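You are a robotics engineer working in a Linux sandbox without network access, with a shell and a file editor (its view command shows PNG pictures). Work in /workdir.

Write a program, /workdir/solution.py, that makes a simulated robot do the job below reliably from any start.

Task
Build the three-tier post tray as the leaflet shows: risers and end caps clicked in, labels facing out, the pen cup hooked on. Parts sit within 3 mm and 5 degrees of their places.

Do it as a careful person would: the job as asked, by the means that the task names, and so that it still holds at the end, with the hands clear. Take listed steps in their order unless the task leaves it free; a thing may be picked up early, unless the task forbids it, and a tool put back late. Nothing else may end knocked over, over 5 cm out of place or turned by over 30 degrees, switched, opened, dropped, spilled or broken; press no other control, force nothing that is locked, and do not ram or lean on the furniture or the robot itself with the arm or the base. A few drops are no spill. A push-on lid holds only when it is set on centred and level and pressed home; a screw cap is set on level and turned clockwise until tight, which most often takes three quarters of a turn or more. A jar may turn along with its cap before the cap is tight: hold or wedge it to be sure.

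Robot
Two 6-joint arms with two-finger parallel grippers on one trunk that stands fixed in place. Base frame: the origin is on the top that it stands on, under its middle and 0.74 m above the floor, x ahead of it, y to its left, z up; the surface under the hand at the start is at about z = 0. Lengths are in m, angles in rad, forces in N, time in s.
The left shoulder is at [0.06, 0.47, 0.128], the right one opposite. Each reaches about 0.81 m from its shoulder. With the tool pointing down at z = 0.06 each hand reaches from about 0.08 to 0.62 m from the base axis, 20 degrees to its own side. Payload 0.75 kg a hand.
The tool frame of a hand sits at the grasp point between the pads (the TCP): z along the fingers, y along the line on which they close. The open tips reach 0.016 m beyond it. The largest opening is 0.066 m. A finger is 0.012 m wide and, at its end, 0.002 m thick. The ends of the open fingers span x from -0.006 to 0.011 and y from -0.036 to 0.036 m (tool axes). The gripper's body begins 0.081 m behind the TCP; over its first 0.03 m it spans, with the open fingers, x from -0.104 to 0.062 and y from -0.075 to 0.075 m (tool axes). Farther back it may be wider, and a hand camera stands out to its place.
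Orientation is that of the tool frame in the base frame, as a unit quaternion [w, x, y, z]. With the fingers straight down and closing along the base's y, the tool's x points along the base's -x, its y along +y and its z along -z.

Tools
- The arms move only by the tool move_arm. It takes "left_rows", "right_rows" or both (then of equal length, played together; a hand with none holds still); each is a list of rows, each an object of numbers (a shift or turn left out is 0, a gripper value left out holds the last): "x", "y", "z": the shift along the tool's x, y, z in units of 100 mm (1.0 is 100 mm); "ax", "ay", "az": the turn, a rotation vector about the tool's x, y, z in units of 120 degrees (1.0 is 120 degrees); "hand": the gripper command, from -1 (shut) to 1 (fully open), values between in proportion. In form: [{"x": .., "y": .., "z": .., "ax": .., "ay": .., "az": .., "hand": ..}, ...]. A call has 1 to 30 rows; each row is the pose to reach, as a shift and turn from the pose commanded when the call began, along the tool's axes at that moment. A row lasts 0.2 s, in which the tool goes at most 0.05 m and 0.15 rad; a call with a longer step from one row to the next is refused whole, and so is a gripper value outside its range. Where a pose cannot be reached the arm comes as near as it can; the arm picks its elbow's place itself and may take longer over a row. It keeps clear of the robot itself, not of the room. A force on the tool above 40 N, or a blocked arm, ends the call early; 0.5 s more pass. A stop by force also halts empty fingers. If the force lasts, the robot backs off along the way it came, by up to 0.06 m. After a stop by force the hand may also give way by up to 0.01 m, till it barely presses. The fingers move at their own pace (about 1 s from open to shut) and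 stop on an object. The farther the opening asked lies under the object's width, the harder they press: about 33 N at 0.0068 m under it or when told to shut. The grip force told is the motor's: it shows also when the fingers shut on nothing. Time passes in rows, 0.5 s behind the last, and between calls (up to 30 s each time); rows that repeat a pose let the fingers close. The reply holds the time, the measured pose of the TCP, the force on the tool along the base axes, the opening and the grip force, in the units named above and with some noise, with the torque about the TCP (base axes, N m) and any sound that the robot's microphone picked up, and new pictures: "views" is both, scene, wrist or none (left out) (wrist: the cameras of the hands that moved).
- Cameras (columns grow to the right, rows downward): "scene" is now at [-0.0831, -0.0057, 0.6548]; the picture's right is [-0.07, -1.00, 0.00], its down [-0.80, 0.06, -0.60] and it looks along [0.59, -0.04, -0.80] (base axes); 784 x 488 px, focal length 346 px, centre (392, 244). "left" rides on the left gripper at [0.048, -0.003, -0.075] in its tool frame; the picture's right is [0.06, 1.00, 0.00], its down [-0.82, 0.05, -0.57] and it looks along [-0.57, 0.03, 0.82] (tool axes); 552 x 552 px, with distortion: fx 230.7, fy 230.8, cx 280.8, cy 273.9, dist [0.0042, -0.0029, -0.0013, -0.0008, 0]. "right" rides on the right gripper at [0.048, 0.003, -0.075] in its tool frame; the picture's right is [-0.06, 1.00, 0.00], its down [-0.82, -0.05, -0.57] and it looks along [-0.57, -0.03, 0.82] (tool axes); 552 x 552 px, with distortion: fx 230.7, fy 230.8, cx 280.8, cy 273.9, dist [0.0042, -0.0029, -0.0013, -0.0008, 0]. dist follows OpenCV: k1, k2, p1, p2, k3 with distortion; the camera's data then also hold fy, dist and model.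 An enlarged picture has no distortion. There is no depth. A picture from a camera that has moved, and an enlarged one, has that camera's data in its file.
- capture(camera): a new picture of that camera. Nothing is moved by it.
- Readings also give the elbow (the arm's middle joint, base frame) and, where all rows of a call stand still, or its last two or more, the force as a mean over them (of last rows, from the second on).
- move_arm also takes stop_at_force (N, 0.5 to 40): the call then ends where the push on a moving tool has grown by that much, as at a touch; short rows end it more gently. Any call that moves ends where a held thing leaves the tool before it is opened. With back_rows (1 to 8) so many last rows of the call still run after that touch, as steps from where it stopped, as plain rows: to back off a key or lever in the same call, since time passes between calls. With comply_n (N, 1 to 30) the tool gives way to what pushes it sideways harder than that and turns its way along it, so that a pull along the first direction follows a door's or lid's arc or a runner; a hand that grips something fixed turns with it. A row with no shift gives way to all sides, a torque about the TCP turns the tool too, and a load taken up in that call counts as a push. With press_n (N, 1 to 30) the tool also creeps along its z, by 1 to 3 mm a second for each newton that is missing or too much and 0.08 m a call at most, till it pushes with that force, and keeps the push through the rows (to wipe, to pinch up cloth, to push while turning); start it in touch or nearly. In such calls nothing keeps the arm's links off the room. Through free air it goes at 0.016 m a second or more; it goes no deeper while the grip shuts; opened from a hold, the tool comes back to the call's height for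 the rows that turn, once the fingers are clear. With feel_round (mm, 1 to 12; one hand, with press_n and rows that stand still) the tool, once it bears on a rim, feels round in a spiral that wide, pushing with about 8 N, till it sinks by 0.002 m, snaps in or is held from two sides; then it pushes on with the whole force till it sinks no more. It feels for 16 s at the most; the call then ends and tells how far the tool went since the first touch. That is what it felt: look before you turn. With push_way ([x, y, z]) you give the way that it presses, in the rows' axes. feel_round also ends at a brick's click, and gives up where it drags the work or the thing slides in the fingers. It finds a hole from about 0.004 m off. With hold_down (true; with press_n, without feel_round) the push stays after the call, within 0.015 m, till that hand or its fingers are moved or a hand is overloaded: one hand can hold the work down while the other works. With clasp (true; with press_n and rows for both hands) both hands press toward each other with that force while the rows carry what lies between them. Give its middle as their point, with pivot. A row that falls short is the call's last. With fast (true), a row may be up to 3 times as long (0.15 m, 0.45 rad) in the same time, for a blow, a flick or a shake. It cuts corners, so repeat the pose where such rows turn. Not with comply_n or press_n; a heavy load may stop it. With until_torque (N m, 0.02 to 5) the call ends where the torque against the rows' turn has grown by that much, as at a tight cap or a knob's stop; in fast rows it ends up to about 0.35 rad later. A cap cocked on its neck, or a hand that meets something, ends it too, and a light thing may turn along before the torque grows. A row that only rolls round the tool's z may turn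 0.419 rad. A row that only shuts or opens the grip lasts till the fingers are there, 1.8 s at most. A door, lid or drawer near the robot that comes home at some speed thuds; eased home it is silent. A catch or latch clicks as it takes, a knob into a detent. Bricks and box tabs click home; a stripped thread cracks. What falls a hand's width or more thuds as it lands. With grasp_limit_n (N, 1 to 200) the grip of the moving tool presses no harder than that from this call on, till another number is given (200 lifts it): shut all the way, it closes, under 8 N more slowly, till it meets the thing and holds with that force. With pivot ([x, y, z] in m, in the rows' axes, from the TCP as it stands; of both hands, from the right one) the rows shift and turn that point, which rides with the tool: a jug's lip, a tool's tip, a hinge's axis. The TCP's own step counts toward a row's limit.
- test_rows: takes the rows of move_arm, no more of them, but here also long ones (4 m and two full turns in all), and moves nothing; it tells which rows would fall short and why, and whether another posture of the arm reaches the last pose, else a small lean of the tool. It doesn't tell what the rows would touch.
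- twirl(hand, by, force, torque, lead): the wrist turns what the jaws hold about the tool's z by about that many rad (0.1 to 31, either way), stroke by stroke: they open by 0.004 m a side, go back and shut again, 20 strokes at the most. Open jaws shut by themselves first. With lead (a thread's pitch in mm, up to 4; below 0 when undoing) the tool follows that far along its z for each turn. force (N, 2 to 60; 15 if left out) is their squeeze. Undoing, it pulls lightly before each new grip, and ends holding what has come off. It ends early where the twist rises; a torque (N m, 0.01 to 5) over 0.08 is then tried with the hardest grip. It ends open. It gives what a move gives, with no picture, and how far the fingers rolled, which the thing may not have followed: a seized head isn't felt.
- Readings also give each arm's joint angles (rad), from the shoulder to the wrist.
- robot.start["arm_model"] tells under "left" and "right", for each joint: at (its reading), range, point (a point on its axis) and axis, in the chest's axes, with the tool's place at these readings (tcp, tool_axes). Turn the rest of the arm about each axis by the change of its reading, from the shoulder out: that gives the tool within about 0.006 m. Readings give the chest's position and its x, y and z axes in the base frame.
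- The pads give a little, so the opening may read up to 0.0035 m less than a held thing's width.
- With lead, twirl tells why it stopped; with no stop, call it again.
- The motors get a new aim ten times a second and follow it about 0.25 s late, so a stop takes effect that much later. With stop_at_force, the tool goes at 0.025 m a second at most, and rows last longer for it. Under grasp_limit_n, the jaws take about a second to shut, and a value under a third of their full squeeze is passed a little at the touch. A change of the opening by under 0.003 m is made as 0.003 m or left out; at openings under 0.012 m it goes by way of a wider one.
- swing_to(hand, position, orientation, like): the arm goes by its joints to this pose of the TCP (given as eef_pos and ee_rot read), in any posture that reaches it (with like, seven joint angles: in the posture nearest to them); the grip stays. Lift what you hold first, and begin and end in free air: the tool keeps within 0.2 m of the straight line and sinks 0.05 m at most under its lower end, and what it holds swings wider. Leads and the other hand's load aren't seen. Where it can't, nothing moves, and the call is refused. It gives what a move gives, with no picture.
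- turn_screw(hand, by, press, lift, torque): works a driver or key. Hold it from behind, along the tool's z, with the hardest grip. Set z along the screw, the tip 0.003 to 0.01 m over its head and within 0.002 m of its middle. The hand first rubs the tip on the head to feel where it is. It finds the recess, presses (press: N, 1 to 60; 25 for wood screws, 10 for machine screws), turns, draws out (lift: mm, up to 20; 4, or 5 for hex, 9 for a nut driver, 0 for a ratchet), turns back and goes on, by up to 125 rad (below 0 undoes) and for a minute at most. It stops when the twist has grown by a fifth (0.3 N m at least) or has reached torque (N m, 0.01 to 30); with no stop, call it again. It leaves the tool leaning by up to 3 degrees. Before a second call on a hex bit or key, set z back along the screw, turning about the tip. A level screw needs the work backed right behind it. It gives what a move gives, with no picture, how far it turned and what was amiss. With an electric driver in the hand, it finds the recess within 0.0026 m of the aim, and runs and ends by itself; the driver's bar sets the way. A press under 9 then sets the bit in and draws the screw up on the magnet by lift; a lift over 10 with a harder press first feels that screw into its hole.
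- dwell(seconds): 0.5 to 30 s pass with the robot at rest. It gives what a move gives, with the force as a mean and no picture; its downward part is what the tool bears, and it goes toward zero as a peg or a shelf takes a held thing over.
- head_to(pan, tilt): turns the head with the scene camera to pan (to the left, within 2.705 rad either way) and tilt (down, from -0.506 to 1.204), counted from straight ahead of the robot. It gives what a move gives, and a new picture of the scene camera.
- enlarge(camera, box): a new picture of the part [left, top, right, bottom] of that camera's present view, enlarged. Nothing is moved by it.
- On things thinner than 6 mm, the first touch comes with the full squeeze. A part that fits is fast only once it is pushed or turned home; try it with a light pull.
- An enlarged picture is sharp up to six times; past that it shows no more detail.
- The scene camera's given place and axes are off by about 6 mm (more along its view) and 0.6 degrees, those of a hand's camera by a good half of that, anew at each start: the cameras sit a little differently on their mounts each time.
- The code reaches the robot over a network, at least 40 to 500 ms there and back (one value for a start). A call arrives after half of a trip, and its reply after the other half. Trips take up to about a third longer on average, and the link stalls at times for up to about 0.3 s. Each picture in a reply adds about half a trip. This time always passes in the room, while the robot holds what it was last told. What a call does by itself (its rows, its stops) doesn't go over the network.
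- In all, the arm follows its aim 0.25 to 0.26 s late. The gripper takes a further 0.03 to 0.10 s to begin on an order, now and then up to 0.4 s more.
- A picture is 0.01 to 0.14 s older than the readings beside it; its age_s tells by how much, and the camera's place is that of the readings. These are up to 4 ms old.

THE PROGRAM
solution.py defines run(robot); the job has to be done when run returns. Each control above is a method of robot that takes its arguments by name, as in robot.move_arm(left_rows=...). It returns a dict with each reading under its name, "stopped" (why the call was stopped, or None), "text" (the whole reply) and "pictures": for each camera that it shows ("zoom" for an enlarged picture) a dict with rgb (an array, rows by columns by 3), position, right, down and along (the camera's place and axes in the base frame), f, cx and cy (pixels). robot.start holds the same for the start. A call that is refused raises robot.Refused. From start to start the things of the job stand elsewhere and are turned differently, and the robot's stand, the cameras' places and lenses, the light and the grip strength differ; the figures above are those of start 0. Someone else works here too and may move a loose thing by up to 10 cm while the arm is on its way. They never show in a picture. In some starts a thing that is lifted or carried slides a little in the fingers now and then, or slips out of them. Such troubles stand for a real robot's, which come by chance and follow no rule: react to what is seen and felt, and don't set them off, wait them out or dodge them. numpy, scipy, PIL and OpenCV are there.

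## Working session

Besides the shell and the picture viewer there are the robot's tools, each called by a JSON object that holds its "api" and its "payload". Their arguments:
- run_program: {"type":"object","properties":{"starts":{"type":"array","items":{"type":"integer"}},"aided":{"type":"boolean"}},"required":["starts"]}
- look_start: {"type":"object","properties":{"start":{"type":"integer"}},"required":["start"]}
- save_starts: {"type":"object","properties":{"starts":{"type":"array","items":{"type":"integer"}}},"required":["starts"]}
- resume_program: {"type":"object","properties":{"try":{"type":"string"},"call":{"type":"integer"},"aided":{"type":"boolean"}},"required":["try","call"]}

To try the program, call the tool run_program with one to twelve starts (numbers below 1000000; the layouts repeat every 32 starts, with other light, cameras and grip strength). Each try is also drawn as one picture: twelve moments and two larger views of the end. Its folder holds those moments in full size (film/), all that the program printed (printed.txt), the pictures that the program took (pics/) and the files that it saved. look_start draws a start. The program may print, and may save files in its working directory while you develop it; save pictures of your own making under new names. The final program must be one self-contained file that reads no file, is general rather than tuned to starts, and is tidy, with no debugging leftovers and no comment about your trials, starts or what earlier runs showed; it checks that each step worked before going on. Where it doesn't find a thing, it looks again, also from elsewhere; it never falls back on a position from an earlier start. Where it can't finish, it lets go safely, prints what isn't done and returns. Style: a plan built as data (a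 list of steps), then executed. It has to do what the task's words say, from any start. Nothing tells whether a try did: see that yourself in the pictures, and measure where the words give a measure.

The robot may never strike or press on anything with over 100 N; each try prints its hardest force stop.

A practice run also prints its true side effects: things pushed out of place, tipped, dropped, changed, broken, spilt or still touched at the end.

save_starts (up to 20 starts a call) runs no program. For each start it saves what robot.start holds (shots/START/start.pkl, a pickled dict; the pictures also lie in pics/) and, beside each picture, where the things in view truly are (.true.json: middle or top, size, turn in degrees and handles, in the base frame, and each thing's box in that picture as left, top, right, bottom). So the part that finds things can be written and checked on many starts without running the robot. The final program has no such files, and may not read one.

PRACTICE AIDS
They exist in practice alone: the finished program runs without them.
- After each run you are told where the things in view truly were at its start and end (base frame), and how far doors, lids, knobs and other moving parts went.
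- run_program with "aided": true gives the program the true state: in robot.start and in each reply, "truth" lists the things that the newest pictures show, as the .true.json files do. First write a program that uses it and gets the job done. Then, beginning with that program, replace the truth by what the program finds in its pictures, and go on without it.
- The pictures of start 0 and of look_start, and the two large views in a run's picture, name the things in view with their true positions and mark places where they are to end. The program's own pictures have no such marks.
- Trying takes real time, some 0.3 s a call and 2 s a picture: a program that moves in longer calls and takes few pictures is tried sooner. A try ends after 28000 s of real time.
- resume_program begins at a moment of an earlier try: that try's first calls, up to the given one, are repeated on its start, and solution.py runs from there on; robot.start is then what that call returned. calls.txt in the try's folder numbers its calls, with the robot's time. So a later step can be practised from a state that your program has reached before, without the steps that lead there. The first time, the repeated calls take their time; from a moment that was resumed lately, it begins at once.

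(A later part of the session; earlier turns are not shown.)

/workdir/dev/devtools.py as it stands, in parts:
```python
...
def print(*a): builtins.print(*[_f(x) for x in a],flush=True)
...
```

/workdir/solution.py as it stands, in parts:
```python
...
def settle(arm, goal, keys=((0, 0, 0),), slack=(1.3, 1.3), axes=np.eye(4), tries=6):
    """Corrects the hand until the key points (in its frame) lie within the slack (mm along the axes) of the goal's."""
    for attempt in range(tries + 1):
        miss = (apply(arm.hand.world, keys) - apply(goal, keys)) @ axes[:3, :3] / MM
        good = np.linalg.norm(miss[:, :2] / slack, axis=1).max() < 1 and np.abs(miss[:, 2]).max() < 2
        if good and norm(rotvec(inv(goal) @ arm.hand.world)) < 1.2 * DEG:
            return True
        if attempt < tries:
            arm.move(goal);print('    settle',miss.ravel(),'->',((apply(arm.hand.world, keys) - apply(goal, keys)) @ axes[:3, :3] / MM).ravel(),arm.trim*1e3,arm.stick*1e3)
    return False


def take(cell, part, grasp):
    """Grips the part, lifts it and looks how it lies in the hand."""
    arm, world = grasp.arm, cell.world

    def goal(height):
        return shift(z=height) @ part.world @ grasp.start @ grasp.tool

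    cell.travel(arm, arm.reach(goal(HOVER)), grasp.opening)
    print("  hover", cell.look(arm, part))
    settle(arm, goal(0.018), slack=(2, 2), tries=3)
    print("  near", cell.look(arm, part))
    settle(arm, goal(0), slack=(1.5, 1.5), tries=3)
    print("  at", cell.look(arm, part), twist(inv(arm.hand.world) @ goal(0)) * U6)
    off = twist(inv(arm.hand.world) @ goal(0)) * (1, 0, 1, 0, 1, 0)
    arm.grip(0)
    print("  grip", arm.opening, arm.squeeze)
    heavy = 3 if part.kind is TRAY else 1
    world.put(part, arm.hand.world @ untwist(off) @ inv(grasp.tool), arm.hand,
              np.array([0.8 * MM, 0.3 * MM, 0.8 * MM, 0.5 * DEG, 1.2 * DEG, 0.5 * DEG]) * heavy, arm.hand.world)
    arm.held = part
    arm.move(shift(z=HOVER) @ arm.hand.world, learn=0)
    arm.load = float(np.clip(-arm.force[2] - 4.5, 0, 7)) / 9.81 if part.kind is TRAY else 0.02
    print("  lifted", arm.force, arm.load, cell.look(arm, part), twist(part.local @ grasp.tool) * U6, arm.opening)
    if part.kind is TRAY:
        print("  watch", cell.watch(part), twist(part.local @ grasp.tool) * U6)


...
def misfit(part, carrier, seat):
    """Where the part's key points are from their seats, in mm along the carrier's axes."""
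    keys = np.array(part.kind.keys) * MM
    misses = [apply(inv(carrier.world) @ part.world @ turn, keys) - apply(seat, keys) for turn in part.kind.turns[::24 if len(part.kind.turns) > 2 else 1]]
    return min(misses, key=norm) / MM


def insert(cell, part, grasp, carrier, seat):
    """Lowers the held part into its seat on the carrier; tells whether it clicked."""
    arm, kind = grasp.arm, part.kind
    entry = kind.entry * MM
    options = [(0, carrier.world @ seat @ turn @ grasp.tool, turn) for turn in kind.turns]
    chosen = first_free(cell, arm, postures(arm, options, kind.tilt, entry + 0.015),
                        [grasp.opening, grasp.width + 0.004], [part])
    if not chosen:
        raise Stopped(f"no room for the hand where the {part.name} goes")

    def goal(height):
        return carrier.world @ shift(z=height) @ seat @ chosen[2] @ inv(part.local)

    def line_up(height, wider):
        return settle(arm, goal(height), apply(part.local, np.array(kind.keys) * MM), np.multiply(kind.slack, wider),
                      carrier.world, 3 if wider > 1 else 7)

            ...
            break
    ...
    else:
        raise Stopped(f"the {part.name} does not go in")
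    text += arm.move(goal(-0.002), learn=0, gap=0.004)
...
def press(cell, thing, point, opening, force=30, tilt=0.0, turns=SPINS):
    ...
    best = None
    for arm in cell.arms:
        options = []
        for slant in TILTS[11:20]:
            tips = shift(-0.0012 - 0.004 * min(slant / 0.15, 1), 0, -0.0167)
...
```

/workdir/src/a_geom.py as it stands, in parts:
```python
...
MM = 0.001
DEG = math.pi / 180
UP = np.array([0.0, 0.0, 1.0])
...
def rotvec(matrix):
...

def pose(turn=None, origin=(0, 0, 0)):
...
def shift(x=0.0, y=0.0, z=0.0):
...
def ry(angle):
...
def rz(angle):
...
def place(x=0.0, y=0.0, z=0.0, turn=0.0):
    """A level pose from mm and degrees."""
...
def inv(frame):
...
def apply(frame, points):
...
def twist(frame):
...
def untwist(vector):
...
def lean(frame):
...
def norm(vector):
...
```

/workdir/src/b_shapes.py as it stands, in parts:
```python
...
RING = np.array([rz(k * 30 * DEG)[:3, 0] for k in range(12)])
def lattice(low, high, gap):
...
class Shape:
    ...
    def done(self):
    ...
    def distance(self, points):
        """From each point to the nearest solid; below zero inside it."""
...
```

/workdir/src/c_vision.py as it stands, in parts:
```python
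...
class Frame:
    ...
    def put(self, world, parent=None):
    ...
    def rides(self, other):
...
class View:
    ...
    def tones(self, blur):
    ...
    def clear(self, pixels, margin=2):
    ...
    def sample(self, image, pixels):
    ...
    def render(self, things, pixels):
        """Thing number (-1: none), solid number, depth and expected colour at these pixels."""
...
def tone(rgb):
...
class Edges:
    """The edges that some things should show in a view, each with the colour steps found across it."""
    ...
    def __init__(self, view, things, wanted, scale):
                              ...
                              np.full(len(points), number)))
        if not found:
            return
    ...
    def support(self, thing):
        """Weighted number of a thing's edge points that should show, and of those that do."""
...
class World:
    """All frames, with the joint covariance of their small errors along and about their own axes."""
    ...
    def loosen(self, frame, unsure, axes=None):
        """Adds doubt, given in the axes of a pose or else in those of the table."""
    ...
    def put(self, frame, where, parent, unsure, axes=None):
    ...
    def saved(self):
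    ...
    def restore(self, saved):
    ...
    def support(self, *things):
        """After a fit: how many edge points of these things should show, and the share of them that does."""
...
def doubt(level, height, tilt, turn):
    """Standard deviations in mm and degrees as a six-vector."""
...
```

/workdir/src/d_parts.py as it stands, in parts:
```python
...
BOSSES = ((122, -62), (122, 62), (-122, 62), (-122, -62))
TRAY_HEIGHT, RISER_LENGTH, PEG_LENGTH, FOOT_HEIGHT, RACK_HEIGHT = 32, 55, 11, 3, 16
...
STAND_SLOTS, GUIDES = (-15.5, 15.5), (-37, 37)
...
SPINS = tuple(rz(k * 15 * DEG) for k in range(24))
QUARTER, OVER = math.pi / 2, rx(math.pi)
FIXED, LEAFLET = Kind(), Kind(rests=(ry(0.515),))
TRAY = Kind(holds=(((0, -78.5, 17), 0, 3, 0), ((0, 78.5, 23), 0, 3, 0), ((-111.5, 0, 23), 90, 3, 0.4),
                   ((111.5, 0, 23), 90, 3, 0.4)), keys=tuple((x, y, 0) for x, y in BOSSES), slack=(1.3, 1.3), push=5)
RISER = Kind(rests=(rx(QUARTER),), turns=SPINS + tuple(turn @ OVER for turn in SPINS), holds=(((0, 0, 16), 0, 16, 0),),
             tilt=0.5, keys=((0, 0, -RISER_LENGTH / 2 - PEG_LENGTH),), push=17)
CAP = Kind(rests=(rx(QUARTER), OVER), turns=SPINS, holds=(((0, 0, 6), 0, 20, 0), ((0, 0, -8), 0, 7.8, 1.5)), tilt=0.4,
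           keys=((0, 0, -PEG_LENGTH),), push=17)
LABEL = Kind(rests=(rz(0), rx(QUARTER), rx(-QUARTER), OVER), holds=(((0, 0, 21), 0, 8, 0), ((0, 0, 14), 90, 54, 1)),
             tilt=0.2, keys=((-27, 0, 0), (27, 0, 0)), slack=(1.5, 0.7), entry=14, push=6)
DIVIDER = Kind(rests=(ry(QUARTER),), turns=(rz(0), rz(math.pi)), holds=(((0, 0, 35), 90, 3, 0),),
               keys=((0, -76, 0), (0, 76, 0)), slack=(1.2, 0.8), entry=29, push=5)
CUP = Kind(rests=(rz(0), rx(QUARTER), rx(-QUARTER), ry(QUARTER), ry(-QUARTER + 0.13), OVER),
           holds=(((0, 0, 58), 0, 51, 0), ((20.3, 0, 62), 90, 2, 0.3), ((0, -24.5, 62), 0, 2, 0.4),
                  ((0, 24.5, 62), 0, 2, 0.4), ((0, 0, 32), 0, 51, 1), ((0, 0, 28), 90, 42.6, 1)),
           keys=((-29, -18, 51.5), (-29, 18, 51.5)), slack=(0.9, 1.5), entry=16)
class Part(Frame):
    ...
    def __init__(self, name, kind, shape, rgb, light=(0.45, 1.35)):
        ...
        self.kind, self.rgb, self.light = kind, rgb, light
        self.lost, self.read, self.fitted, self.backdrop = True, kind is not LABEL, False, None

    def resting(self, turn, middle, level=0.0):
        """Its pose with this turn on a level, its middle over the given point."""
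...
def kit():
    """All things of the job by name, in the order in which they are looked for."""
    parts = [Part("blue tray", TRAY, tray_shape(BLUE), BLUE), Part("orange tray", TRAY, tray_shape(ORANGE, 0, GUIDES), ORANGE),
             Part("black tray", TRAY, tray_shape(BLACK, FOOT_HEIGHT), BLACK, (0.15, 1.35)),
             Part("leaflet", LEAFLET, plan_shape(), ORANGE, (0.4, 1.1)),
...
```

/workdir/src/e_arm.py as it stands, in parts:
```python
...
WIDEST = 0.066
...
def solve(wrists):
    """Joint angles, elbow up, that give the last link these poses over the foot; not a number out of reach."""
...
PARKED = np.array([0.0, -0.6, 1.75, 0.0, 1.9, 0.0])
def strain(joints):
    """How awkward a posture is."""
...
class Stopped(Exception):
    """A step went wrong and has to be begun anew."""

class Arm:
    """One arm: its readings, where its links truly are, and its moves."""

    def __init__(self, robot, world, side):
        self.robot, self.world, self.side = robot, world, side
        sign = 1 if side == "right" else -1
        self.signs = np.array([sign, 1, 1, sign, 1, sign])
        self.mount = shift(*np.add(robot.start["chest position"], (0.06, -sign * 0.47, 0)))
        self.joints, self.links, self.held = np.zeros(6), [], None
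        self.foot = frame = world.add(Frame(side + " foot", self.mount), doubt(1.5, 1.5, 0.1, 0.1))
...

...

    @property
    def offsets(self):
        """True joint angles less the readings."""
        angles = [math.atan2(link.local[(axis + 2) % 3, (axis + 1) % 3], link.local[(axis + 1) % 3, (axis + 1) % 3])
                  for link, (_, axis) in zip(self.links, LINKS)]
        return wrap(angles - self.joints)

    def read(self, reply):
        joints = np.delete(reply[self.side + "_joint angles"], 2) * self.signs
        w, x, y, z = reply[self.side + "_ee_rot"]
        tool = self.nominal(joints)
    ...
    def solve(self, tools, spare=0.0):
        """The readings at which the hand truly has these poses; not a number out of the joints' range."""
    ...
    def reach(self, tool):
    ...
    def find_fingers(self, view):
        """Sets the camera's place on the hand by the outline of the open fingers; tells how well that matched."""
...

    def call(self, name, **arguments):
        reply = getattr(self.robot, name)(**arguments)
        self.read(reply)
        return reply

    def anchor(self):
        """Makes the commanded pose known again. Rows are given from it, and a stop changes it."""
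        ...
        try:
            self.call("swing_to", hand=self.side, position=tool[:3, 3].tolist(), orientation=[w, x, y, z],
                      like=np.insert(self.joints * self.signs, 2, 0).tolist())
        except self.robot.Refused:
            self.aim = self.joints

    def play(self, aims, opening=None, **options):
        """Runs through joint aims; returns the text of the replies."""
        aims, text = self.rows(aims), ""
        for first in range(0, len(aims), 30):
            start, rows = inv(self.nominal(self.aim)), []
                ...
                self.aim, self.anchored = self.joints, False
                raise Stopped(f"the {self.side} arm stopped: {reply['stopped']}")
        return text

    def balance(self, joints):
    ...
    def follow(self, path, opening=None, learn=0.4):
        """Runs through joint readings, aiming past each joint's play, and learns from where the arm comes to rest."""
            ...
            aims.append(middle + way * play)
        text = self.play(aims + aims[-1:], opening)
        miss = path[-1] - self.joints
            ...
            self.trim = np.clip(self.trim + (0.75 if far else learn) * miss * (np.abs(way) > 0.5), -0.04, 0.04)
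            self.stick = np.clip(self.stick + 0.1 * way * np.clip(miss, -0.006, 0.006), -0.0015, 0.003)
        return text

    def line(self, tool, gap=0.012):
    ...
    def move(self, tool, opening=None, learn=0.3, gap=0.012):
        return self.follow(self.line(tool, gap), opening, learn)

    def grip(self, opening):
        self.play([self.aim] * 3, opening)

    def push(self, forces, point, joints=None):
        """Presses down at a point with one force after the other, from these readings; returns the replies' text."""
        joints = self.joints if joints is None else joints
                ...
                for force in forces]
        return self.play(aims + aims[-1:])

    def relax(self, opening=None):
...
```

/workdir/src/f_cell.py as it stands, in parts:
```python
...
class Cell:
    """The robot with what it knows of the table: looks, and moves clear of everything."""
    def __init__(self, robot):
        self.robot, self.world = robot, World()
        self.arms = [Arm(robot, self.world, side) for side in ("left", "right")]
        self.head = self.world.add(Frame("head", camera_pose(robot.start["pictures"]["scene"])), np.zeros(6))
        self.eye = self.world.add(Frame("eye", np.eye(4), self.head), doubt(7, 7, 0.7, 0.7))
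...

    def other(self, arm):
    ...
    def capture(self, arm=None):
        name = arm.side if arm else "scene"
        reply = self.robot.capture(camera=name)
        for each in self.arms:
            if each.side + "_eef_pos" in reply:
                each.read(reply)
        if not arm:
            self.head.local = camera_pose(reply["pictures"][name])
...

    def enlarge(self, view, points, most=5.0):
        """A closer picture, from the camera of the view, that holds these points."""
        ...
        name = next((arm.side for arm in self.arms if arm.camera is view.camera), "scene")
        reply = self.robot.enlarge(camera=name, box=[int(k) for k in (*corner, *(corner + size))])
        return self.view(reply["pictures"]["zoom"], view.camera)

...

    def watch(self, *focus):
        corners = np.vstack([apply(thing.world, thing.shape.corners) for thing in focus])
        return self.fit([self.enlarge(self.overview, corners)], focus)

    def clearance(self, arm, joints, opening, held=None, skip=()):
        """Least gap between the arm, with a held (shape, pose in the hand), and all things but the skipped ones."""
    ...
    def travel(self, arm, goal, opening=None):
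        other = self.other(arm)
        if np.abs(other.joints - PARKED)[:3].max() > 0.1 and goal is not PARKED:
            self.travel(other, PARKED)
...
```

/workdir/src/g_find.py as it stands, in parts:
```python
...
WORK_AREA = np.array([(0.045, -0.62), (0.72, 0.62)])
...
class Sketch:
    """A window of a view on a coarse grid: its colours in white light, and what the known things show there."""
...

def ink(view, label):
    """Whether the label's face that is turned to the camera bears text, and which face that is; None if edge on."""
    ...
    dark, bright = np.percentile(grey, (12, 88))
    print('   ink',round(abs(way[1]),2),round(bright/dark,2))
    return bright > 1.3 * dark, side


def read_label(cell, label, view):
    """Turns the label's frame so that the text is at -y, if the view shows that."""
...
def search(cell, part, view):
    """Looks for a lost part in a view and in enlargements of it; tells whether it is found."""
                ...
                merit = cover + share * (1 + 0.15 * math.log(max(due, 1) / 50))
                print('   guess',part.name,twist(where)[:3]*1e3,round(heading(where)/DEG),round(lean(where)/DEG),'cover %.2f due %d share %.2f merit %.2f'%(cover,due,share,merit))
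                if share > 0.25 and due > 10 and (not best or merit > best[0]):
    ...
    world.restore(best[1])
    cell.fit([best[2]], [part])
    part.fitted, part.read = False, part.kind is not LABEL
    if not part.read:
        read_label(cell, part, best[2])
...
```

```bash
cd /workdir && cat > src/h_grasp.py <<'E'

# ---------------------------------------------------------------- choosing grasps

HOVER = 0.035
TILTS = np.arange(-11, 12) * 0.1
PALM_CORNERS = np.array([(-0.104, 0, -0.081), (0.062, 0, -0.081), (0.064, 0, -0.064)])


@dataclass
class Grasp:
    """An arm, the pose of its hand in a part's frame, the part's width there, and where the part is to go."""

    arm: Arm
    tool: np.ndarray
    width: float
    opening: float
    start: np.ndarray
    end: np.ndarray
    cost: float


def grips(kind, fitting):
    """All poses of a hand on a kind of part, with the width and the price of each."""
    rows = [(place(*point, turn + flip) @ ry(math.pi - tilt), width * MM, worse)
            for point, turn, width, worse in kind.holds if worse < 1 or not fitting
            for flip in (0, 180)[:1 if len(kind.turns) > 2 else 2] for tilt in TILTS]
    return (np.array(column) for column in zip(*rows))


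def ease(arm, tools, tilt=0.0, lift=HOVER):
    """The price of each pose of the hand, reached from above; infinite where it cannot be."""
    prices = np.full(tools.shape[:-2], np.inf)
    fair = (tools[..., 2, 2] < -0.42) & (np.abs(tools[..., 2, 1]) < 0.3)
    fair &= (tools[..., 2, :3] @ PALM_CORNERS.T).min(-1) + tools[..., 2, 3] > -0.003
    tools = tools[fair]
    slant = np.arctan2(-tools[:, 2, 0], -tools[:, 2, 2])
    price = np.maximum(strain(arm.solve(tools)), strain(arm.solve(shift(z=lift) @ tools)))
    prices[fair] = np.nan_to_num(price + (slant - tilt) ** 2 + 2 * np.minimum(slant, 0) ** 2, nan=np.inf)
    return prices


def hold_prices(arm, kind, poses, tools, lift=HOVER):
    """For each pose of a part and each grip, the price of the best way to hold it so."""
    return ease(arm, np.array(poses)[:, None, None] @ (np.array(kind.turns) @ tools[:, None]), kind.tilt, lift).min(2)


def first_free(cell, arm, tools, prices, openings, skip=(), lift=HOVER, need=0.0012):
    """Price and index of the best pose in which the hand touches nothing, with a price on small gaps."""
    best = None
    for index in zip(*np.unravel_index(np.argsort(prices, axis=None)[:10], prices.shape)):
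        if prices[index] >= (best[0] if best else np.inf):
            break
        gap = np.inf
        for height, opening in [(0, opening) for opening in openings] + [(lift, openings[0])]:
            if gap >= need:
                gap = min(gap, cell.clearance(arm, arm.solve(shift(z=height) @ tools[index]), opening, skip=skip))
        if gap >= need and (not best or prices[index] + need / gap < best[0]):
            best = prices[index] + need / gap, index
    return best


def choose_grasp(cell, part, ends, prices=(0.0,), fitting=False, skip=()):
    """The best grasp to take a part from where it is to one of some poses; None if there is none."""
    kind, turns, ends = part.kind, np.array(part.kind.turns), np.array(ends)
    tools, widths, worse = grips(kind, fitting)
    lift = kind.entry * MM + 0.015 if fitting else HOVER
    bounds = np.array([worse + hold_prices(arm, kind, [part.world], tools)[0] +
                       (hold_prices(arm, kind, ends, tools, lift) + np.array(prices)[:, None]).min(0) for arm in cell.arms])
    best = None
    for side, number in zip(*np.unravel_index(np.argsort(bounds, axis=None)[:70], bounds.shape)):
        arm, width = cell.arms[side], widths[number]
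        if bounds[side, number] + 0.15 >= (best.cost if best else np.inf):
            break
        for back, spread in BACKS:
            extra = worse[number] + (back / 0.025) ** 2 + 60 * (0.02 - spread)
            if best and bounds[side, number] - worse[number] + extra + 0.1 >= best.cost:
                continue
            tool, opening = tools[number] @ shift(z=-back), min(width + spread, WIDEST)
            starts, finals = part.world @ turns @ tool, ends[:, None] @ turns @ tool
            start = first_free(cell, arm, starts, ease(arm, starts, kind.tilt), [opening], skip)
            final = start and first_free(cell, arm, finals, ease(arm, finals, kind.tilt, lift) + np.array(prices)[:, None],
                                         [opening, width + 0.004], (part, *skip), lift)
            if final and (not best or extra + start[0] + final[0] < best.cost):
                best = Grasp(arm, tool, width, opening, turns[start[1]], ends[final[1][0]], extra + start[0] + final[0])
    return best


BACKS = [(back * MM, spread * MM) for spread in (20, 10) for back in (0, 4, 8, 11, 13, 14.5)]


class Floor:
    """A map of the bare table: how far each point is from the nearest thing."""

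    CELL = 0.003

    def __init__(self, footprints):
        taken = np.ones(np.ceil(np.ptp(WORK_AREA, axis=0) / self.CELL).astype(int)[::-1], np.uint8)
        for points in footprints:
            cv2.fillConvexPoly(taken, cv2.convexHull(np.rint((points[:, :2] - WORK_AREA[0]) / self.CELL).astype(np.int32)), 0)
        self.map = (ndimage.distance_transform_edt(taken) - ndimage.distance_transform_edt(1 - taken)) * self.CELL

    def room(self, points):
        """The least distance of the points along the last axis but one."""
        cells = np.clip(np.rint((points[..., :2] - WORK_AREA[0]) / self.CELL), 0, np.array(self.map.shape[::-1]) - 1)
        return self.map[cells[..., 1].astype(int), cells[..., 0].astype(int)].min(-1)


def footprint(thing, where=None):
    return apply(thing.world if where is None else where, thing.shape.hull)


def floor_without(cell, parts):
    things = [thing for thing in cell.world.things + [cell.board] if not any(thing.rides(part) for part in parts)]
    return Floor([footprint(thing) for thing in things] + cell.fixtures[0].shape.hulls)


def free_poses(cell, part, reserved):
    """Poses in which a part can be laid down on the bare table, away from the reserved floor, with their prices."""
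    floor, spots = floor_without(cell, [part]), lattice((0.1, -0.36, 0), (0.54, 0.36, 0), 0.015)
    room, apart = floor.room(spots[:, None]), reserved.room(spots[:, None]) if part.kind is not TRAY else 1.0
    radius, big = part.shape.radius, part.kind is TRAY
    prices = 0.03 / np.maximum(room - radius * (0.4 if big else 1), 1e-4) + 0.06 / np.maximum(apart - radius, 1e-4)
    prices = prices + 1.5 * np.linalg.norm(spots - part.middle, axis=1)
    poses, costs = [], []
    for _ in range(7):
        spot, price = spots[prices.argmin()], prices.min()
        prices[np.linalg.norm(spots - spot, axis=1) < (0.03 if big else 0.09)] = np.inf
        for rest in part.kind.rests[:4]:
            for yaw in np.arange(0, 360, 15) * DEG:
                where = part.resting(rz(yaw) @ rest, spot)
                if price < 6 and lean(rest) < 2 and floor.room(apply(where, part.shape.dots)) > 0.012:
                    poses.append(where)
                    costs.append(price)
    return np.array(poses), np.array(costs)


def way_round(cell, part, goal, reserved, fitting):
    """A grasp to lay a part down so that it gets to its goal from there with the fewest further grasps."""
    poses, prices = free_poses(cell, part, reserved)
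    if not len(poses):
        return None

    def table(places, fitting, lift=HOVER):
        tools, _, worse = grips(part.kind, fitting)
        return np.hstack([hold_prices(arm, part.kind, places, tools, lift) + worse / 2 for arm in cell.arms])

    loose = table(poses, False)
    direct = (table(poses, fitting) + table([goal], fitting, part.kind.entry * MM + 0.015)).min(1)
    further = np.array([((row + loose).min(1) + prices + direct).min() for row in loose]) + 4
    prices = prices + np.minimum(direct, further)
    total = (table([part.world], False) + loose).min(1) + prices
    best = [index for index in np.argsort(total)[:40] if np.isfinite(total[index])]
    return best and choose_grasp(cell, part, poses[best], prices[best]) or None
E
cat > src/i_skills.py <<'E'

# ---------------------------------------------------------------- taking, fitting and pressing parts

def peek(cell, point, offsets):
    """Brings a hand's camera to one of the offsets from a point, looking at it; returns the view from there."""
    turns = np.array([rz(yaw * DEG) @ ry(math.pi - slant) for yaw in range(0, 360, 15) for slant in (-0.3, 0, 0.3, 0.6)])
    best = None
    for arm in cell.arms:
        tools = np.repeat(turns[None], len(offsets), 0)
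        tools[..., :3, 3] = point + np.array(offsets)[:, None] - turns[:, :3, :3] @ arm.lens[:3, 3]
        x, y, z = np.einsum("oi,otij->jot", -np.array(offsets), (tools @ arm.lens)[..., :3, :3])
        aside = np.hypot(x, y + 0.3 * z) / np.maximum(z, 1e-3)
        found = first_free(cell, arm, tools, ease(arm, tools) + np.where(aside < 0.55, 4 * aside ** 2, np.inf), [WIDEST],
                           need=0.03)
        if found and (not best or found[0] < best[0]):
            best = found[0], arm, tools[found[1]]
    if best:
        cell.travel(best[1], best[1].reach(best[2]), WIDEST)
    return best and cell.capture(best[1])


def settle(arm, goal, keys=((0, 0, 0),), slack=(1.3, 1.3), axes=np.eye(4), tries=6):
    """Corrects the hand until the key points (in its frame) lie within the slack (mm along the axes) of the goal's."""
    for _ in range(tries):
        miss = (apply(arm.hand.world, keys) - apply(goal, keys)) @ axes[:3, :3] / MM
        good = np.linalg.norm(miss[:, :2] / slack, axis=1).max() < 1 and np.abs(miss[:, 2]).max() < 2
        if good and norm(rotvec(inv(goal) @ arm.hand.world)) < 1.2 * DEG:
            break
        arm.move(goal)


def take(cell, part, grasp, wary=True):
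    """Grips the part, lifts it and looks how it lies in the hand."""
    arm, world = grasp.arm, cell.world

    def goal(height):
        return shift(z=height) @ part.world @ grasp.start @ grasp.tool

    def look():
        (due, share), = cell.look(arm, part)
        log("  look", due, share, twist(inv(arm.hand.world) @ goal(0)) * U6)
        if due > 8 and share < (0.2 if wary else 0.08):
            raise Stopped(f"the {part.name} is not where it was")

    cell.travel(arm, arm.reach(goal(HOVER)), grasp.opening)
    look()
    settle(arm, goal(0.018), slack=(2, 2), tries=3)
    look()
    settle(arm, goal(0), slack=(1.5, 1.5), tries=3)
    look()
    off = twist(inv(arm.hand.world) @ goal(0)) * (1, 0, 1, 0, 1, 0)
    if norm(off[:3]) > 0.003:
        settle(arm, goal(0), tries=3)
        off = twist(inv(arm.hand.world) @ goal(0)) * (1, 0, 1, 0, 1, 0)
    part.origin = part.world, part.parent
    arm.grip(0)
    log("  grip", arm.opening, arm.squeeze)
    if not max(grasp.width - 0.004, 0.0007) < arm.opening < grasp.width + 0.003:
        raise Stopped(f"the fingers missed the {part.name}")
    world.put(part, arm.hand.world @ untwist(off) @ inv(grasp.tool), arm.hand,
              np.array([0.8 * MM, 0.3 * MM, 0.8 * MM, 0.5 * DEG, 1.2 * DEG, 0.5 * DEG]) * (3 if part.kind is TRAY else 1),
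              arm.hand.world)
    arm.held, arm.grasp, arm.gripped = part, grasp, arm.opening
    arm.move(shift(z=HOVER) @ arm.hand.world, learn=0)
    arm.load = float(np.clip(-arm.force[2] - 4.5, 0, 7)) / 9.81 if part.kind is TRAY else 0.02
    observe(cell, arm)


def observe(cell, arm, *others):
    """Checks that the hand still has its part, and looks how it lies there and where the other things are."""
    part, world = arm.held, cell.world
    if not arm.holding:
        raise Stopped(f"the {part.name} has slipped out")
    views = [cell.capture(arm)]
    if part.kind in (TRAY, CUP, DIVIDER):
        views.append(cell.close_up(part, *others))
    before, best = world.saved(), None
    for slide, swing in ((0.3, 0.4), (5, 8)):
        world.restore(before)
        world.loosen(part, np.array([slide * MM, 0, slide * MM, 0, swing * DEG, 0]), arm.hand.world)
        (due, share), *rest = cell.fit(views, [part, *others])
        log("  held", slide, due, share, rest, twist(part.local @ arm.grasp.tool) * U6)
        if not best or share > 1.15 * best[0] + 0.03:
            best = share, world.saved(), rest
    world.restore(best[1])
    return best[2]


def let_go(cell, arm, where, carrier):
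    part, tool = arm.held, inv(arm.held.local)
    arm.grip(arm.grasp.opening)
    arm.held = None
    cell.world.put(part, where, carrier, doubt(1.2, 1.5, 1.2, 0.8))
    arm.move(shift(z=HOVER) @ where @ tool)


def misfit(part, carrier, seat):
    """Where the part's key points are from their seats, in mm along the carrier's axes."""
    keys = np.array(part.kind.keys) * MM
    misses = [apply(inv(carrier.world) @ part.world @ turn, keys) - apply(seat, keys) for turn in part.kind.turns]
    return min(misses, key=norm) / MM


def insert(cell, arm, carrier, seat, rounds=0):
    """Lowers the held part into its seat on the carrier, pushes it home and lets go."""
    part, grasp = arm.held, arm.grasp
    kind, entry, clicks = part.kind, part.kind.entry * MM, cell.link.clicks
    tools = carrier.world @ seat @ np.array(kind.turns) @ inv(part.local)
    found = first_free(cell, arm, tools, ease(arm, tools, kind.tilt, entry + 0.015), [grasp.opening, grasp.width + 0.004],
                       [part], entry + 0.015, 1e-5)
    if not found:
        raise Blocked(f"no room for the hand where the {part.name} goes")
    turn, aside = kind.turns[found[1][0]], np.zeros(2)

    def goal(height):
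        return carrier.world @ shift(*aside, height) @ seat @ turn @ inv(part.local)

    def line_up(height, wider):
        settle(arm, goal(height), apply(part.local, np.array(kind.keys) * MM), np.multiply(kind.slack, wider),
               carrier.world, 3 if wider > 1 else 7)

    def look():
        (due, share), = observe(cell, arm, carrier)
        log("  seat", misfit(part, carrier, seat).ravel())
        if due > 25 and share < 0.12:
            raise Stopped(f"the {carrier.name} is not where it was")

    def entered():
        log("  down", misfit(part, carrier, seat).ravel(), arm.force)
        return misfit(part, carrier, seat)[:, 2].max() < kind.entry - 4.5

    def tip():
        return arm.hand.world[:3, 3] if kind is TRAY else apply(carrier.world @ seat, np.mean(kind.keys, axis=0) * MM)

    cell.travel(arm, arm.reach(goal(entry + (0.025 if kind is TRAY else 0.015))))
    look()
    for attempt in range(4 * rounds, 4 * rounds + 4):
        aside = (attempt > 2) * np.multiply(kind.slack, (math.cos(2.4 * attempt), math.sin(2.4 * attempt))) * 1.2 * MM
        line_up(entry + 0.007, 2)
        look()
        line_up(entry + 0.003, 1)
        log("  lined", misfit(part, carrier, seat).ravel())
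        arm.move(goal(entry - 0.003), learn=0, gap=0.002)
        if not entered():
            arm.move(goal(entry - 0.007), learn=0, gap=0.002)
        if not entered():
            arm.push((1, 2, 3), tip())
        if entered():
            arm.move(goal(-0.002), learn=0, gap=0.004)
            look()
            if entered():
                break
        else:
            look()
    else:
        arm.move(goal(entry + 0.015))
        raise Stopped(f"the {part.name} does not go in")
    if kind.push and cell.link.clicks == clicks:
        arm.push(kind.push * np.array([0.3, 0.6, 0.8, 1]), tip())
        log("  pushed", misfit(part, carrier, seat).ravel(), arm.force)
        arm.relax()
    part.clicked = cell.link.clicks > clicks
    let_go(cell, arm, carrier.world @ seat @ turn, carrier)
    log("  after", cell.look(arm, part), misfit(part, carrier, seat).ravel())


def press(cell, part, force):
    """Presses a riser down by its shoulder, or a cap by its top, with the fingertips until it clicks."""
    opening, upright = 0.0085 * (part.kind is RISER), np.sign(part.world[2, 2])
    point = np.array([0, 0, upright * RISER_LENGTH / 2 * MM if opening else part.shape.most[2]])
    holds = np.array([shift(*point) @ (np.eye(4) if upright > 0 else OVER) @ turn @ ry(math.pi - slant) @
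                      shift(-0.0012 - 0.004 * min(slant / 0.15, 1), 0, -0.0167) for slant in TILTS[11:20] for turn in SPINS])
    tools, best, clicks = shift(z=0.004) @ part.world @ holds, None, cell.link.clicks
    for arm in cell.arms:
        found = first_free(cell, arm, tools, ease(arm, tools, 0, 0.02), [opening], [part], 0.02)
        if found and (not best or found[0] < best[0]):
            best = found[0], arm, holds[found[1]]
    if not best:
        raise Stopped(f"no hand gets at the {part.name}")
    _, arm, hold = best
    wider = opening + 0.008 * (opening > 0)
    cell.travel(arm, arm.reach(shift(z=0.02) @ part.world @ hold), wider)
    cell.look(arm, part)
    settle(arm, shift(z=0.014 if opening else 0.005) @ part.world @ hold, [(0, 0, 0.0167)], (1, 1))
    arm.move(shift(z=0.003 if opening else 0) @ part.world @ hold, learn=0, gap=0.004)
    if opening:
        arm.grip(opening)
    joints = arm.reach(part.world @ hold)
    for push in np.arange(6, force + 1, 6):
        arm.push([push], apply(part.world, point), joints)
        log("  press", push, twist(inv(part.world @ hold) @ arm.hand.world) * U6, arm.force, arm.opening)
        if cell.link.clicks > clicks:
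            part.clicked = True
            break
    arm.relax(wider)
    arm.move(shift(z=0.025) @ part.world @ hold, wider)


def set_down(cell, arm, where):
    """Lays the held part on the table."""
    part = arm.held
    tools = where @ np.array(part.kind.turns) @ inv(part.local)
    found = first_free(cell, arm, tools, ease(arm, tools, part.kind.tilt), [arm.grasp.opening], [part], need=-0.003)
    if not found:
        raise Blocked(f"no room for the hand where the {part.name} is to lie")
    where = where @ part.kind.turns[found[1][0]]

    def goal(height):
        return shift(z=height) @ where @ inv(part.local)

    cell.travel(arm, arm.reach(goal(0.025)))
    observe(cell, arm)
    settle(arm, goal(0.01), slack=(3, 3), tries=2)
    arm.move(goal(-0.0015), learn=0, gap=0.004)
    if apply(part.world, part.shape.hull)[:, 2].min() > 0.001:
        arm.move(goal(-0.0015), gap=0.004)
    where = shift(*(part.middle - apply(where, part.shape.middle))[:2]) @ where
    let_go(cell, arm, where, None)
    cell.world.loosen(part, doubt(2, 0, 0, 2))
    log("  laid", cell.look(arm, part), twist(part.world) * U6)
E
cat > src/j_job.py <<'E'

# ---------------------------------------------------------------- the plan

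@dataclass
class Step:
    """Fit a part whose name begins so into a seat on the carrier; with no carrier, set it out on the table."""

    what: str
    carrier: str = None
    seat: np.ndarray = None
    part: Part = None
    done: bool = False


def leaflet_steps():
    label, tier = place(0, -78.5, 8), place(z=TRAY_HEIGHT + RISER_LENGTH)

    def risers(tray):
        return [Step("riser", tray, place(x, y, TRAY_HEIGHT + RISER_LENGTH / 2)) for x, y in BOSSES]

    return [
        Step("black tray"),
        *risers("black tray"), Step("green label", "black tray", label),
        Step("blue tray", "black tray", tier),
        *risers("blue tray"), Step("yellow label", "blue tray", label),
        Step("orange tray", "blue tray", tier),
        Step("red label", "orange tray", label), *(Step("divider", "orange tray", place(x, 0, 3)) for x in GUIDES),
        Step("pen cup", "orange tray", place(135.8, 0, TRAY_HEIGHT - 67.4)),
        *(Step("end cap", "orange tray", place(x, y, TRAY_HEIGHT)) for x, y in BOSSES),
    ]


# ---------------------------------------------------------------- carrying the plan out

BETWEEN_THE_ARMS = place(265, 40, FOOT_HEIGHT, -25)
ATTEMPTS = 10


class Job:
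    def __init__(self, robot):
        self.cell = Cell(robot)
        self.world, self.parts = self.cell.world, self.cell.parts
        self.site = self.reserved = self.sketch = None

    def prepare(self):
        """Parks the arms, finds all things, ties the cameras to the arms and chooses where to build."""
        cell = self.cell
        cell.link.call("head_to", pan=0.0, tilt=0.95)
        for arm in cell.arms:
            arm.rise()
        self.review()
        for arm in cell.arms:
            match, lens = arm.find_fingers(cell.capture(arm))
            log("fingers", match, twist(inv(arm.lens) @ lens) * U6)
            if match > 0.4:
                arm.camera.local = lens
        missing = [part.name for part in self.parts.values() if not part.known and part.shape.radius > 0.05]
        if missing:
            raise Stopped("not found: " + ", ".join(missing))
        for name in ("rack", "stand"):
            view = peek(cell, self.parts[name].middle, RING[::3] * 0.08 + 0.25 * UP)
            if view:
                log("peek", name, cell.fit([view], [self.parts[name]]))
        self.choose_site()
        return True

    def loose(self):
        """The small parts that lie about."""
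        return [part for part in self.world.things if part.parent is None and part.kind.holds and part.kind is not TRAY]

    def choose_site(self):
        tray, loose = self.parts["black tray"], self.loose()
        fixed, small = floor_without(self.cell, [tray, *loose]), [Floor([footprint(part)]) for part in loose]
        moves = lattice((-60, -90, -35), (60, 90, 35), 5)
        sites = np.array([shift(x * MM, y * MM) @ BETWEEN_THE_ARMS @ rz(turn * DEG) for x, y, turn in moves])
        points = tray.shape.dots[tray.shape.dots[:, 2] < 0.001]
        points = np.vstack([cv2.convexHull(tray.shape.hull[:, :2].astype(np.float32))[:, 0], points[::4, :2],
                            points[np.abs(points[:, 1]) > 0.079, :2]])
        points = points @ sites[:, :2, :2].transpose(0, 2, 1) + sites[:, None, :2, 3]
        prices = ((moves / (30, 45, 20)) ** 2).sum(1) + (0.015 / np.maximum(fixed.room(points) - 0.008, 1e-4)) ** 2
        prices += sum(1.0 * (floor.room(points) < 0.03) for floor in small)
        self.site = sites[prices.argmin()]
        self.reserved = Floor([footprint(tray, self.site)])
        log("site", moves[prices.argmin()], prices.min(), fixed.room(points[prices.argmin()]))

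    def review(self):
        """With both arms parked, looks over the table, checks what has changed and finds what is lost."""
        cell = self.cell
        for arm in cell.arms:
            if not arm.parked:
                cell.travel(arm, PARKED, WIDEST)
        view = cell.capture()
        for part in self.parts.values():
            if part.known and part.parent is None and self.stirred(part, view):
                check(cell, part)
        for part in list(self.parts.values()):
            if part.lost:
                self.find(part)
        cell.fit([view], [])
        self.sketch = Sketch(cell, view, 2)
        for part in self.world.things:
            part.backdrop = self.sketch

    def stirred(self, part, view):
        """Whether the overview has changed where it showed a thing."""
        if part.backdrop is None:
            return True
        then = part.backdrop
        at = (then.which == then.things.index(part)) & view.clear(then.pixels)
        pixels = then.pixels[at]
        if len(pixels):
            now = view.render(self.world.things, pixels)[0]
            pixels = pixels[now == self.world.things.index(part)]
        if len(pixels) < 4:
            return False
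        gaps = np.linalg.norm(tone(view.sample(view.tones(0.8), pixels)) - tone(view.sample(then.view.tones(0.8), pixels)), axis=1)
        return (gaps > 2.5).mean() > (0.04 if part.shape.radius > 0.09 else 0.2)

    def find(self, part):
        """Looks for a lost thing from the head, then with the hands' cameras."""
        cell = self.cell
        if back_in_place(cell, part) or search(cell, part, cell.overview):
            log("found", part.name, twist(part.world) * U6)
            if part.kind is FIXED:
                for rider in [thing for thing in self.world.things if thing.parent is part]:
                    check(cell, rider)
        elif cell.board.known and part.searches < 2:
            part.searches += 1
            spots = [np.array([x, y, 0]) for x in (0.47, 0.2) for y in (0, -0.28, 0.28)]
            for spot in sorted(spots, key=lambda spot: norm(spot - part.middle)):
                view = peek(cell, spot, np.vstack([RING[::2] * 0.1 + height * UP for height in (0.26, 0.36)]))
                if view:
                    cell.fit([view], [])
                    if search(cell, part, view):
                        break
            log("searched", part.name, part.lost, twist(part.world) * U6)
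            for arm in cell.arms:
                cell.travel(arm, PARKED, WIDEST)

    def read(self, label):
        """Makes sure which face of a label bears the text."""
        for side in (1, -1):
            if not label.read:
                ways = [apply(pose(label.world[:3, :3]), (x, y * side, 0)) for x in (-0.04, 0, 0.04) for y in (0.1, -0.1)]
                view = peek(self.cell, label.middle, [way + height * UP for way in ways[::1 if side > 0 else 2]
                                                      for height in (0.15, 0.2)])
                if view:
                    self.cell.fit([view], [label])
                    read_label(self.cell, label, self.cell.enlarge(view, apply(label.world, label.shape.corners), 3))
        if not label.read:
            raise Stopped(f"the {label.name}'s text does not show")

    def lay(self, part, grasp, wary):
        log("== lay", part.name, grasp.arm.side, twist(grasp.tool) * U6, grasp.cost, twist(grasp.end) * U6)
        take(self.cell, part, grasp, wary)
        set_down(self.cell, grasp.arm, grasp.end)

    def goal(self, part):
        """Where a part will end, or one like it."""
        where, steps = np.eye(4), leaflet_steps()
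        step = next(step for step in steps[::-1] if part.name.startswith(step.what))
        while step.carrier:
            where = step.seat @ where
            step = next(each for each in steps if each.what == step.carrier)
        return (self.parts["black tray"].world if self.parts["black tray"].fitted else self.site) @ where

    def shift_aside(self, part, wary, goal=None, fitting=True, depth=0):
        """Lays a part down where it is better to take, or else first moves a neighbour that is in the hand's way."""
        grasp = way_round(self.cell, part, self.goal(part) if goal is None else goal, self.reserved, fitting)
        if grasp:
            return self.lay(part, grasp, wary)
        others = sorted((other for other in self.loose() if other is not part), key=lambda other: norm(other.middle - part.middle))
        if depth or not others or norm(others[0].middle - part.middle) > part.shape.radius + 0.12:
            raise Blocked(f"no hand gets at the {part.name}")
        self.shift_aside(others[0], wary, depth=1)

    def set_out(self, step, wary):
        """Clears the site and sets the bottom tray on it."""
        tray = step.part = self.parts[step.what]
        off = twist(inv(self.site) @ tray.world)
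        if norm(off[:2]) < 0.012 and abs(off[5]) < 7 * DEG:
            tray.fitted = True
            return True
        near = [part for part in self.loose() if self.reserved.room(footprint(part)) < 0.025]
        for part in near:
            grasp = way_round(self.cell, part, self.goal(part), self.reserved, True)
            if grasp:
                return self.lay(part, grasp, wary)
        if near:
            return self.shift_aside(near[0], wary)
        if floor_without(self.cell, [tray]).room(apply(self.site, tray.shape.dots)) < 0.008:
            return self.choose_site()
        grasp = choose_grasp(self.cell, tray, [self.site])
        return self.lay(tray, grasp, wary) if grasp else self.shift_aside(tray, wary, self.site, False)

    def seated(self, step):
        """Looks at the step's part and tells whether it sits in its seat."""
        part, carrier = step.part, self.parts[step.carrier]
        (due, share), _ = self.cell.watch(part, carrier)
        miss = misfit(part, carrier, step.seat)
        log("  seated", due, share, miss.ravel())
        if due > 10 and share < 0.12 and not part.clicked:
            part.lost = True
        return part.known and (part.clicked or np.abs(miss).max() < 2.6)

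    def fit(self, step, wary, rounds):
        """Does the next thing toward getting a part into the step's seat; tells whether it is there."""
        cell, carrier = self.cell, self.parts[step.carrier]
        if not carrier.known:
            raise Stopped(f"the {carrier.name} is not in sight")
        part, goal = step.part, carrier.world @ step.seat
        if part and part.known and part.parent is carrier:
            if part.kind in (RISER, CAP) and not part.clicked:
                press(cell, part, 30)
            if self.seated(step):
                part.fitted = part.clicked or part.kind not in (RISER, CAP)
                if part.fitted:
                    turn = min(part.kind.turns, key=lambda turn: norm(twist(inv(goal @ turn) @ part.world)))
                    if part.clicked:
                        self.world.put(part, goal @ turn, carrier, doubt(0.3, 0.3, 0.4, 0))
                return part.fitted
            if part.known:
                self.world.put(part, part.world, None, doubt(2, 2, 2, 2))
            return False
        parts = [part for part in self.world.things if part.name.startswith(step.what) and not part.fitted]
        if not parts:
            raise Stopped(f"no {step.what} is in sight")
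        parts.sort(key=lambda part: (part.parent is not None, norm(part.middle - goal[:3, 3])))
        parts = parts[:1 if parts[0].parent is None else 3]
        if not parts[0].read:
            return self.read(parts[0])
        grasps = [(choose_grasp(cell, part, [goal], fitting=True), part) for part in parts]
        grasp, step.part = min(grasps, key=lambda pair: pair[0].cost if pair[0] else np.inf)
        if not grasp or grasp.cost > 12:
            return self.shift_aside(step.part, wary, goal)
        log("== fit", step.part.name, grasp.arm.side, twist(grasp.tool) * U6, grasp.opening, grasp.cost)
        take(cell, step.part, grasp, wary)
        insert(cell, grasp.arm, carrier, step.seat, rounds)

    def recover(self):
        """After a mishap: frees the hands of what they no longer hold and draws them up."""
        for arm in self.cell.arms:
            if not arm.anchored:
                arm.anchor()
            if arm.held and not arm.holding:
                log("dropped", arm.held.name, arm.opening)
                self.world.put(arm.held, arm.held.world, None, np.zeros(6))
                arm.held.lost, arm.held = True, None
            if not arm.held and not arm.parked:
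                arm.grip(min(arm.opening + 0.01, WIDEST))
                arm.move(shift(z=0.02) @ arm.hand.world, learn=0)

    def put_away(self, arm):
        """Lays down what a hand holds, wherever there is room."""
        part = arm.held
        poses, prices = free_poses(self.cell, part, self.reserved)
        poses, prices = np.vstack([poses.reshape(-1, 4, 4), [part.origin[0]]]), np.append(prices, 3)
        tools = poses[:, None] @ np.array(part.kind.turns) @ inv(part.local)
        found = first_free(self.cell, arm, tools, ease(arm, tools, part.kind.tilt) + prices[:, None], [arm.grasp.opening],
                           [part], need=-0.003)
        set_down(self.cell, arm, poses[found[1][0]] if found else part.origin[0])

    def advance(self, step, troubles):
        """One move toward a step; tells whether the step is done."""
        arm = next((arm for arm in self.cell.arms if arm.held), None)
        if arm and arm.held is step.part and step.carrier and troubles % 3 and not isinstance(self.trouble, Blocked):
            return insert(self.cell, arm, self.parts[step.carrier], step.seat, troubles)
        if arm:
            return self.put_away(arm)
        self.review()
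        return self.fit(step, troubles < 2, troubles) if step.carrier else self.set_out(step, troubles < 2)

    def persist(self, action):
        """Repeats an action until it reports success, recovering from mishaps; tells whether it did."""
        troubles, self.trouble = 0, None
        for _ in range(3 * ATTEMPTS):
            try:
                if self.trouble and self.shaken:
                    self.shaken = False
                    self.recover()
                if action(troubles):
                    return True
            except (Stopped, self.cell.link.robot.Refused) as trouble:
                print("Trouble:", trouble)
                troubles, self.trouble, self.shaken = troubles + 1, trouble, True
                if troubles == ATTEMPTS:
                    break
        return False

    def hands_clear(self, _):
        arm = next((arm for arm in self.cell.arms if arm.held), None)
        if arm:
            return self.put_away(arm)
        for arm in self.cell.arms:
            self.cell.travel(arm, PARKED, WIDEST)
        return True


def run(robot):
    steps, job = leaflet_steps(), Job(robot)
    if job.persist(lambda _: job.prepare()):
        for step in steps:
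            step.done = job.persist(lambda troubles: job.advance(step, troubles))
            log("#### step", step.what, step.done)
            if not step.done and step.what.endswith(("tray", "riser")):
                break
    job.persist(job.hands_clear)
    undone = [step.what + (f" on the {step.carrier}" if step.carrier else "") for step in steps if not step.done]
    print("Not done: " + "; ".join(undone) if undone else "The post tray is built.")
E
python3 - <<'E'
def sub(f,a,b,n=1):
    s=open(f).read();assert s.count(a)>=1,(f,a);open(f,'w').write(s.replace(a,b) if n==0 else s.replace(a,b,n))
f='/workdir/src/e_arm.py'
sub(f,'''class Arm:
''','''class Blocked(Stopped):
    """A step cannot be done the way it was begun."""


class Link:
    """The line to the robot. It hands each reply's readings to the arms and counts the clicks that are heard."""

    def __init__(self, robot):
        self.robot, self.arms, self.clicks = robot, [], 0

    def call(self, name, **arguments):
        reply = getattr(self.robot, name)(**arguments)
        self.clicks += any(line.startswith("heard") and ("snap" in line or "click" in line)
                           for line in reply["text"].splitlines())
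        for arm in self.arms:
            if arm.side + "_eef_pos" in reply:
                arm.read(reply)
        return reply


class Arm:
''')
sub(f,'''    def __init__(self, robot, world, side):
        self.robot, self.world, self.side = robot, world, side
''','''    def __init__(self, link, world, side):
        self.link, self.world, self.side, robot = link, world, side, link.robot
''')
sub(f,"self.joints, self.links, self.held = np.zeros(6), [], None","self.joints, self.links, self.held, self.grasp, self.gripped = np.zeros(6), [], None, None, 0.0")
sub(f,'''    def call(self, name, **arguments):
        reply = getattr(self.robot, name)(**arguments)
        self.read(reply)
        return reply

''','')
sub(f,"self.call(","self.link.call(",0)
sub(f,"except self.robot.Refused","except self.link.robot.Refused")
sub(f,'''    @property
    def offsets(self):''','''    @property
    def parked(self):
        return np.abs(self.joints - PARKED).max() < 0.1

    @property
    def holding(self):
        return self.opening > max(self.gripped - 0.004, 0.45 * self.gripped)

    @property
    def offsets(self):''')
sub(f,'''    def play(self, aims, opening=None, **options):
        """Runs through joint aims; returns the text of the replies."""
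        aims, text = self.rows(aims), ""
''','''    def play(self, aims, opening=None):
        """Runs through joint aims."""
        if not self.anchored:
            self.anchor()
        aims = self.rows(aims)
''')
sub(f,", **options)\n            self.aim, text = aim, text + reply[\"text\"]\n",")\n            self.aim = aim\n")
sub(f,'''{reply['stopped']}")
        return text
''','''{reply['stopped']}")
''')
sub(f,"text = self.play(aims + aims[-1:], opening)","self.play(aims + aims[-1:], opening)")
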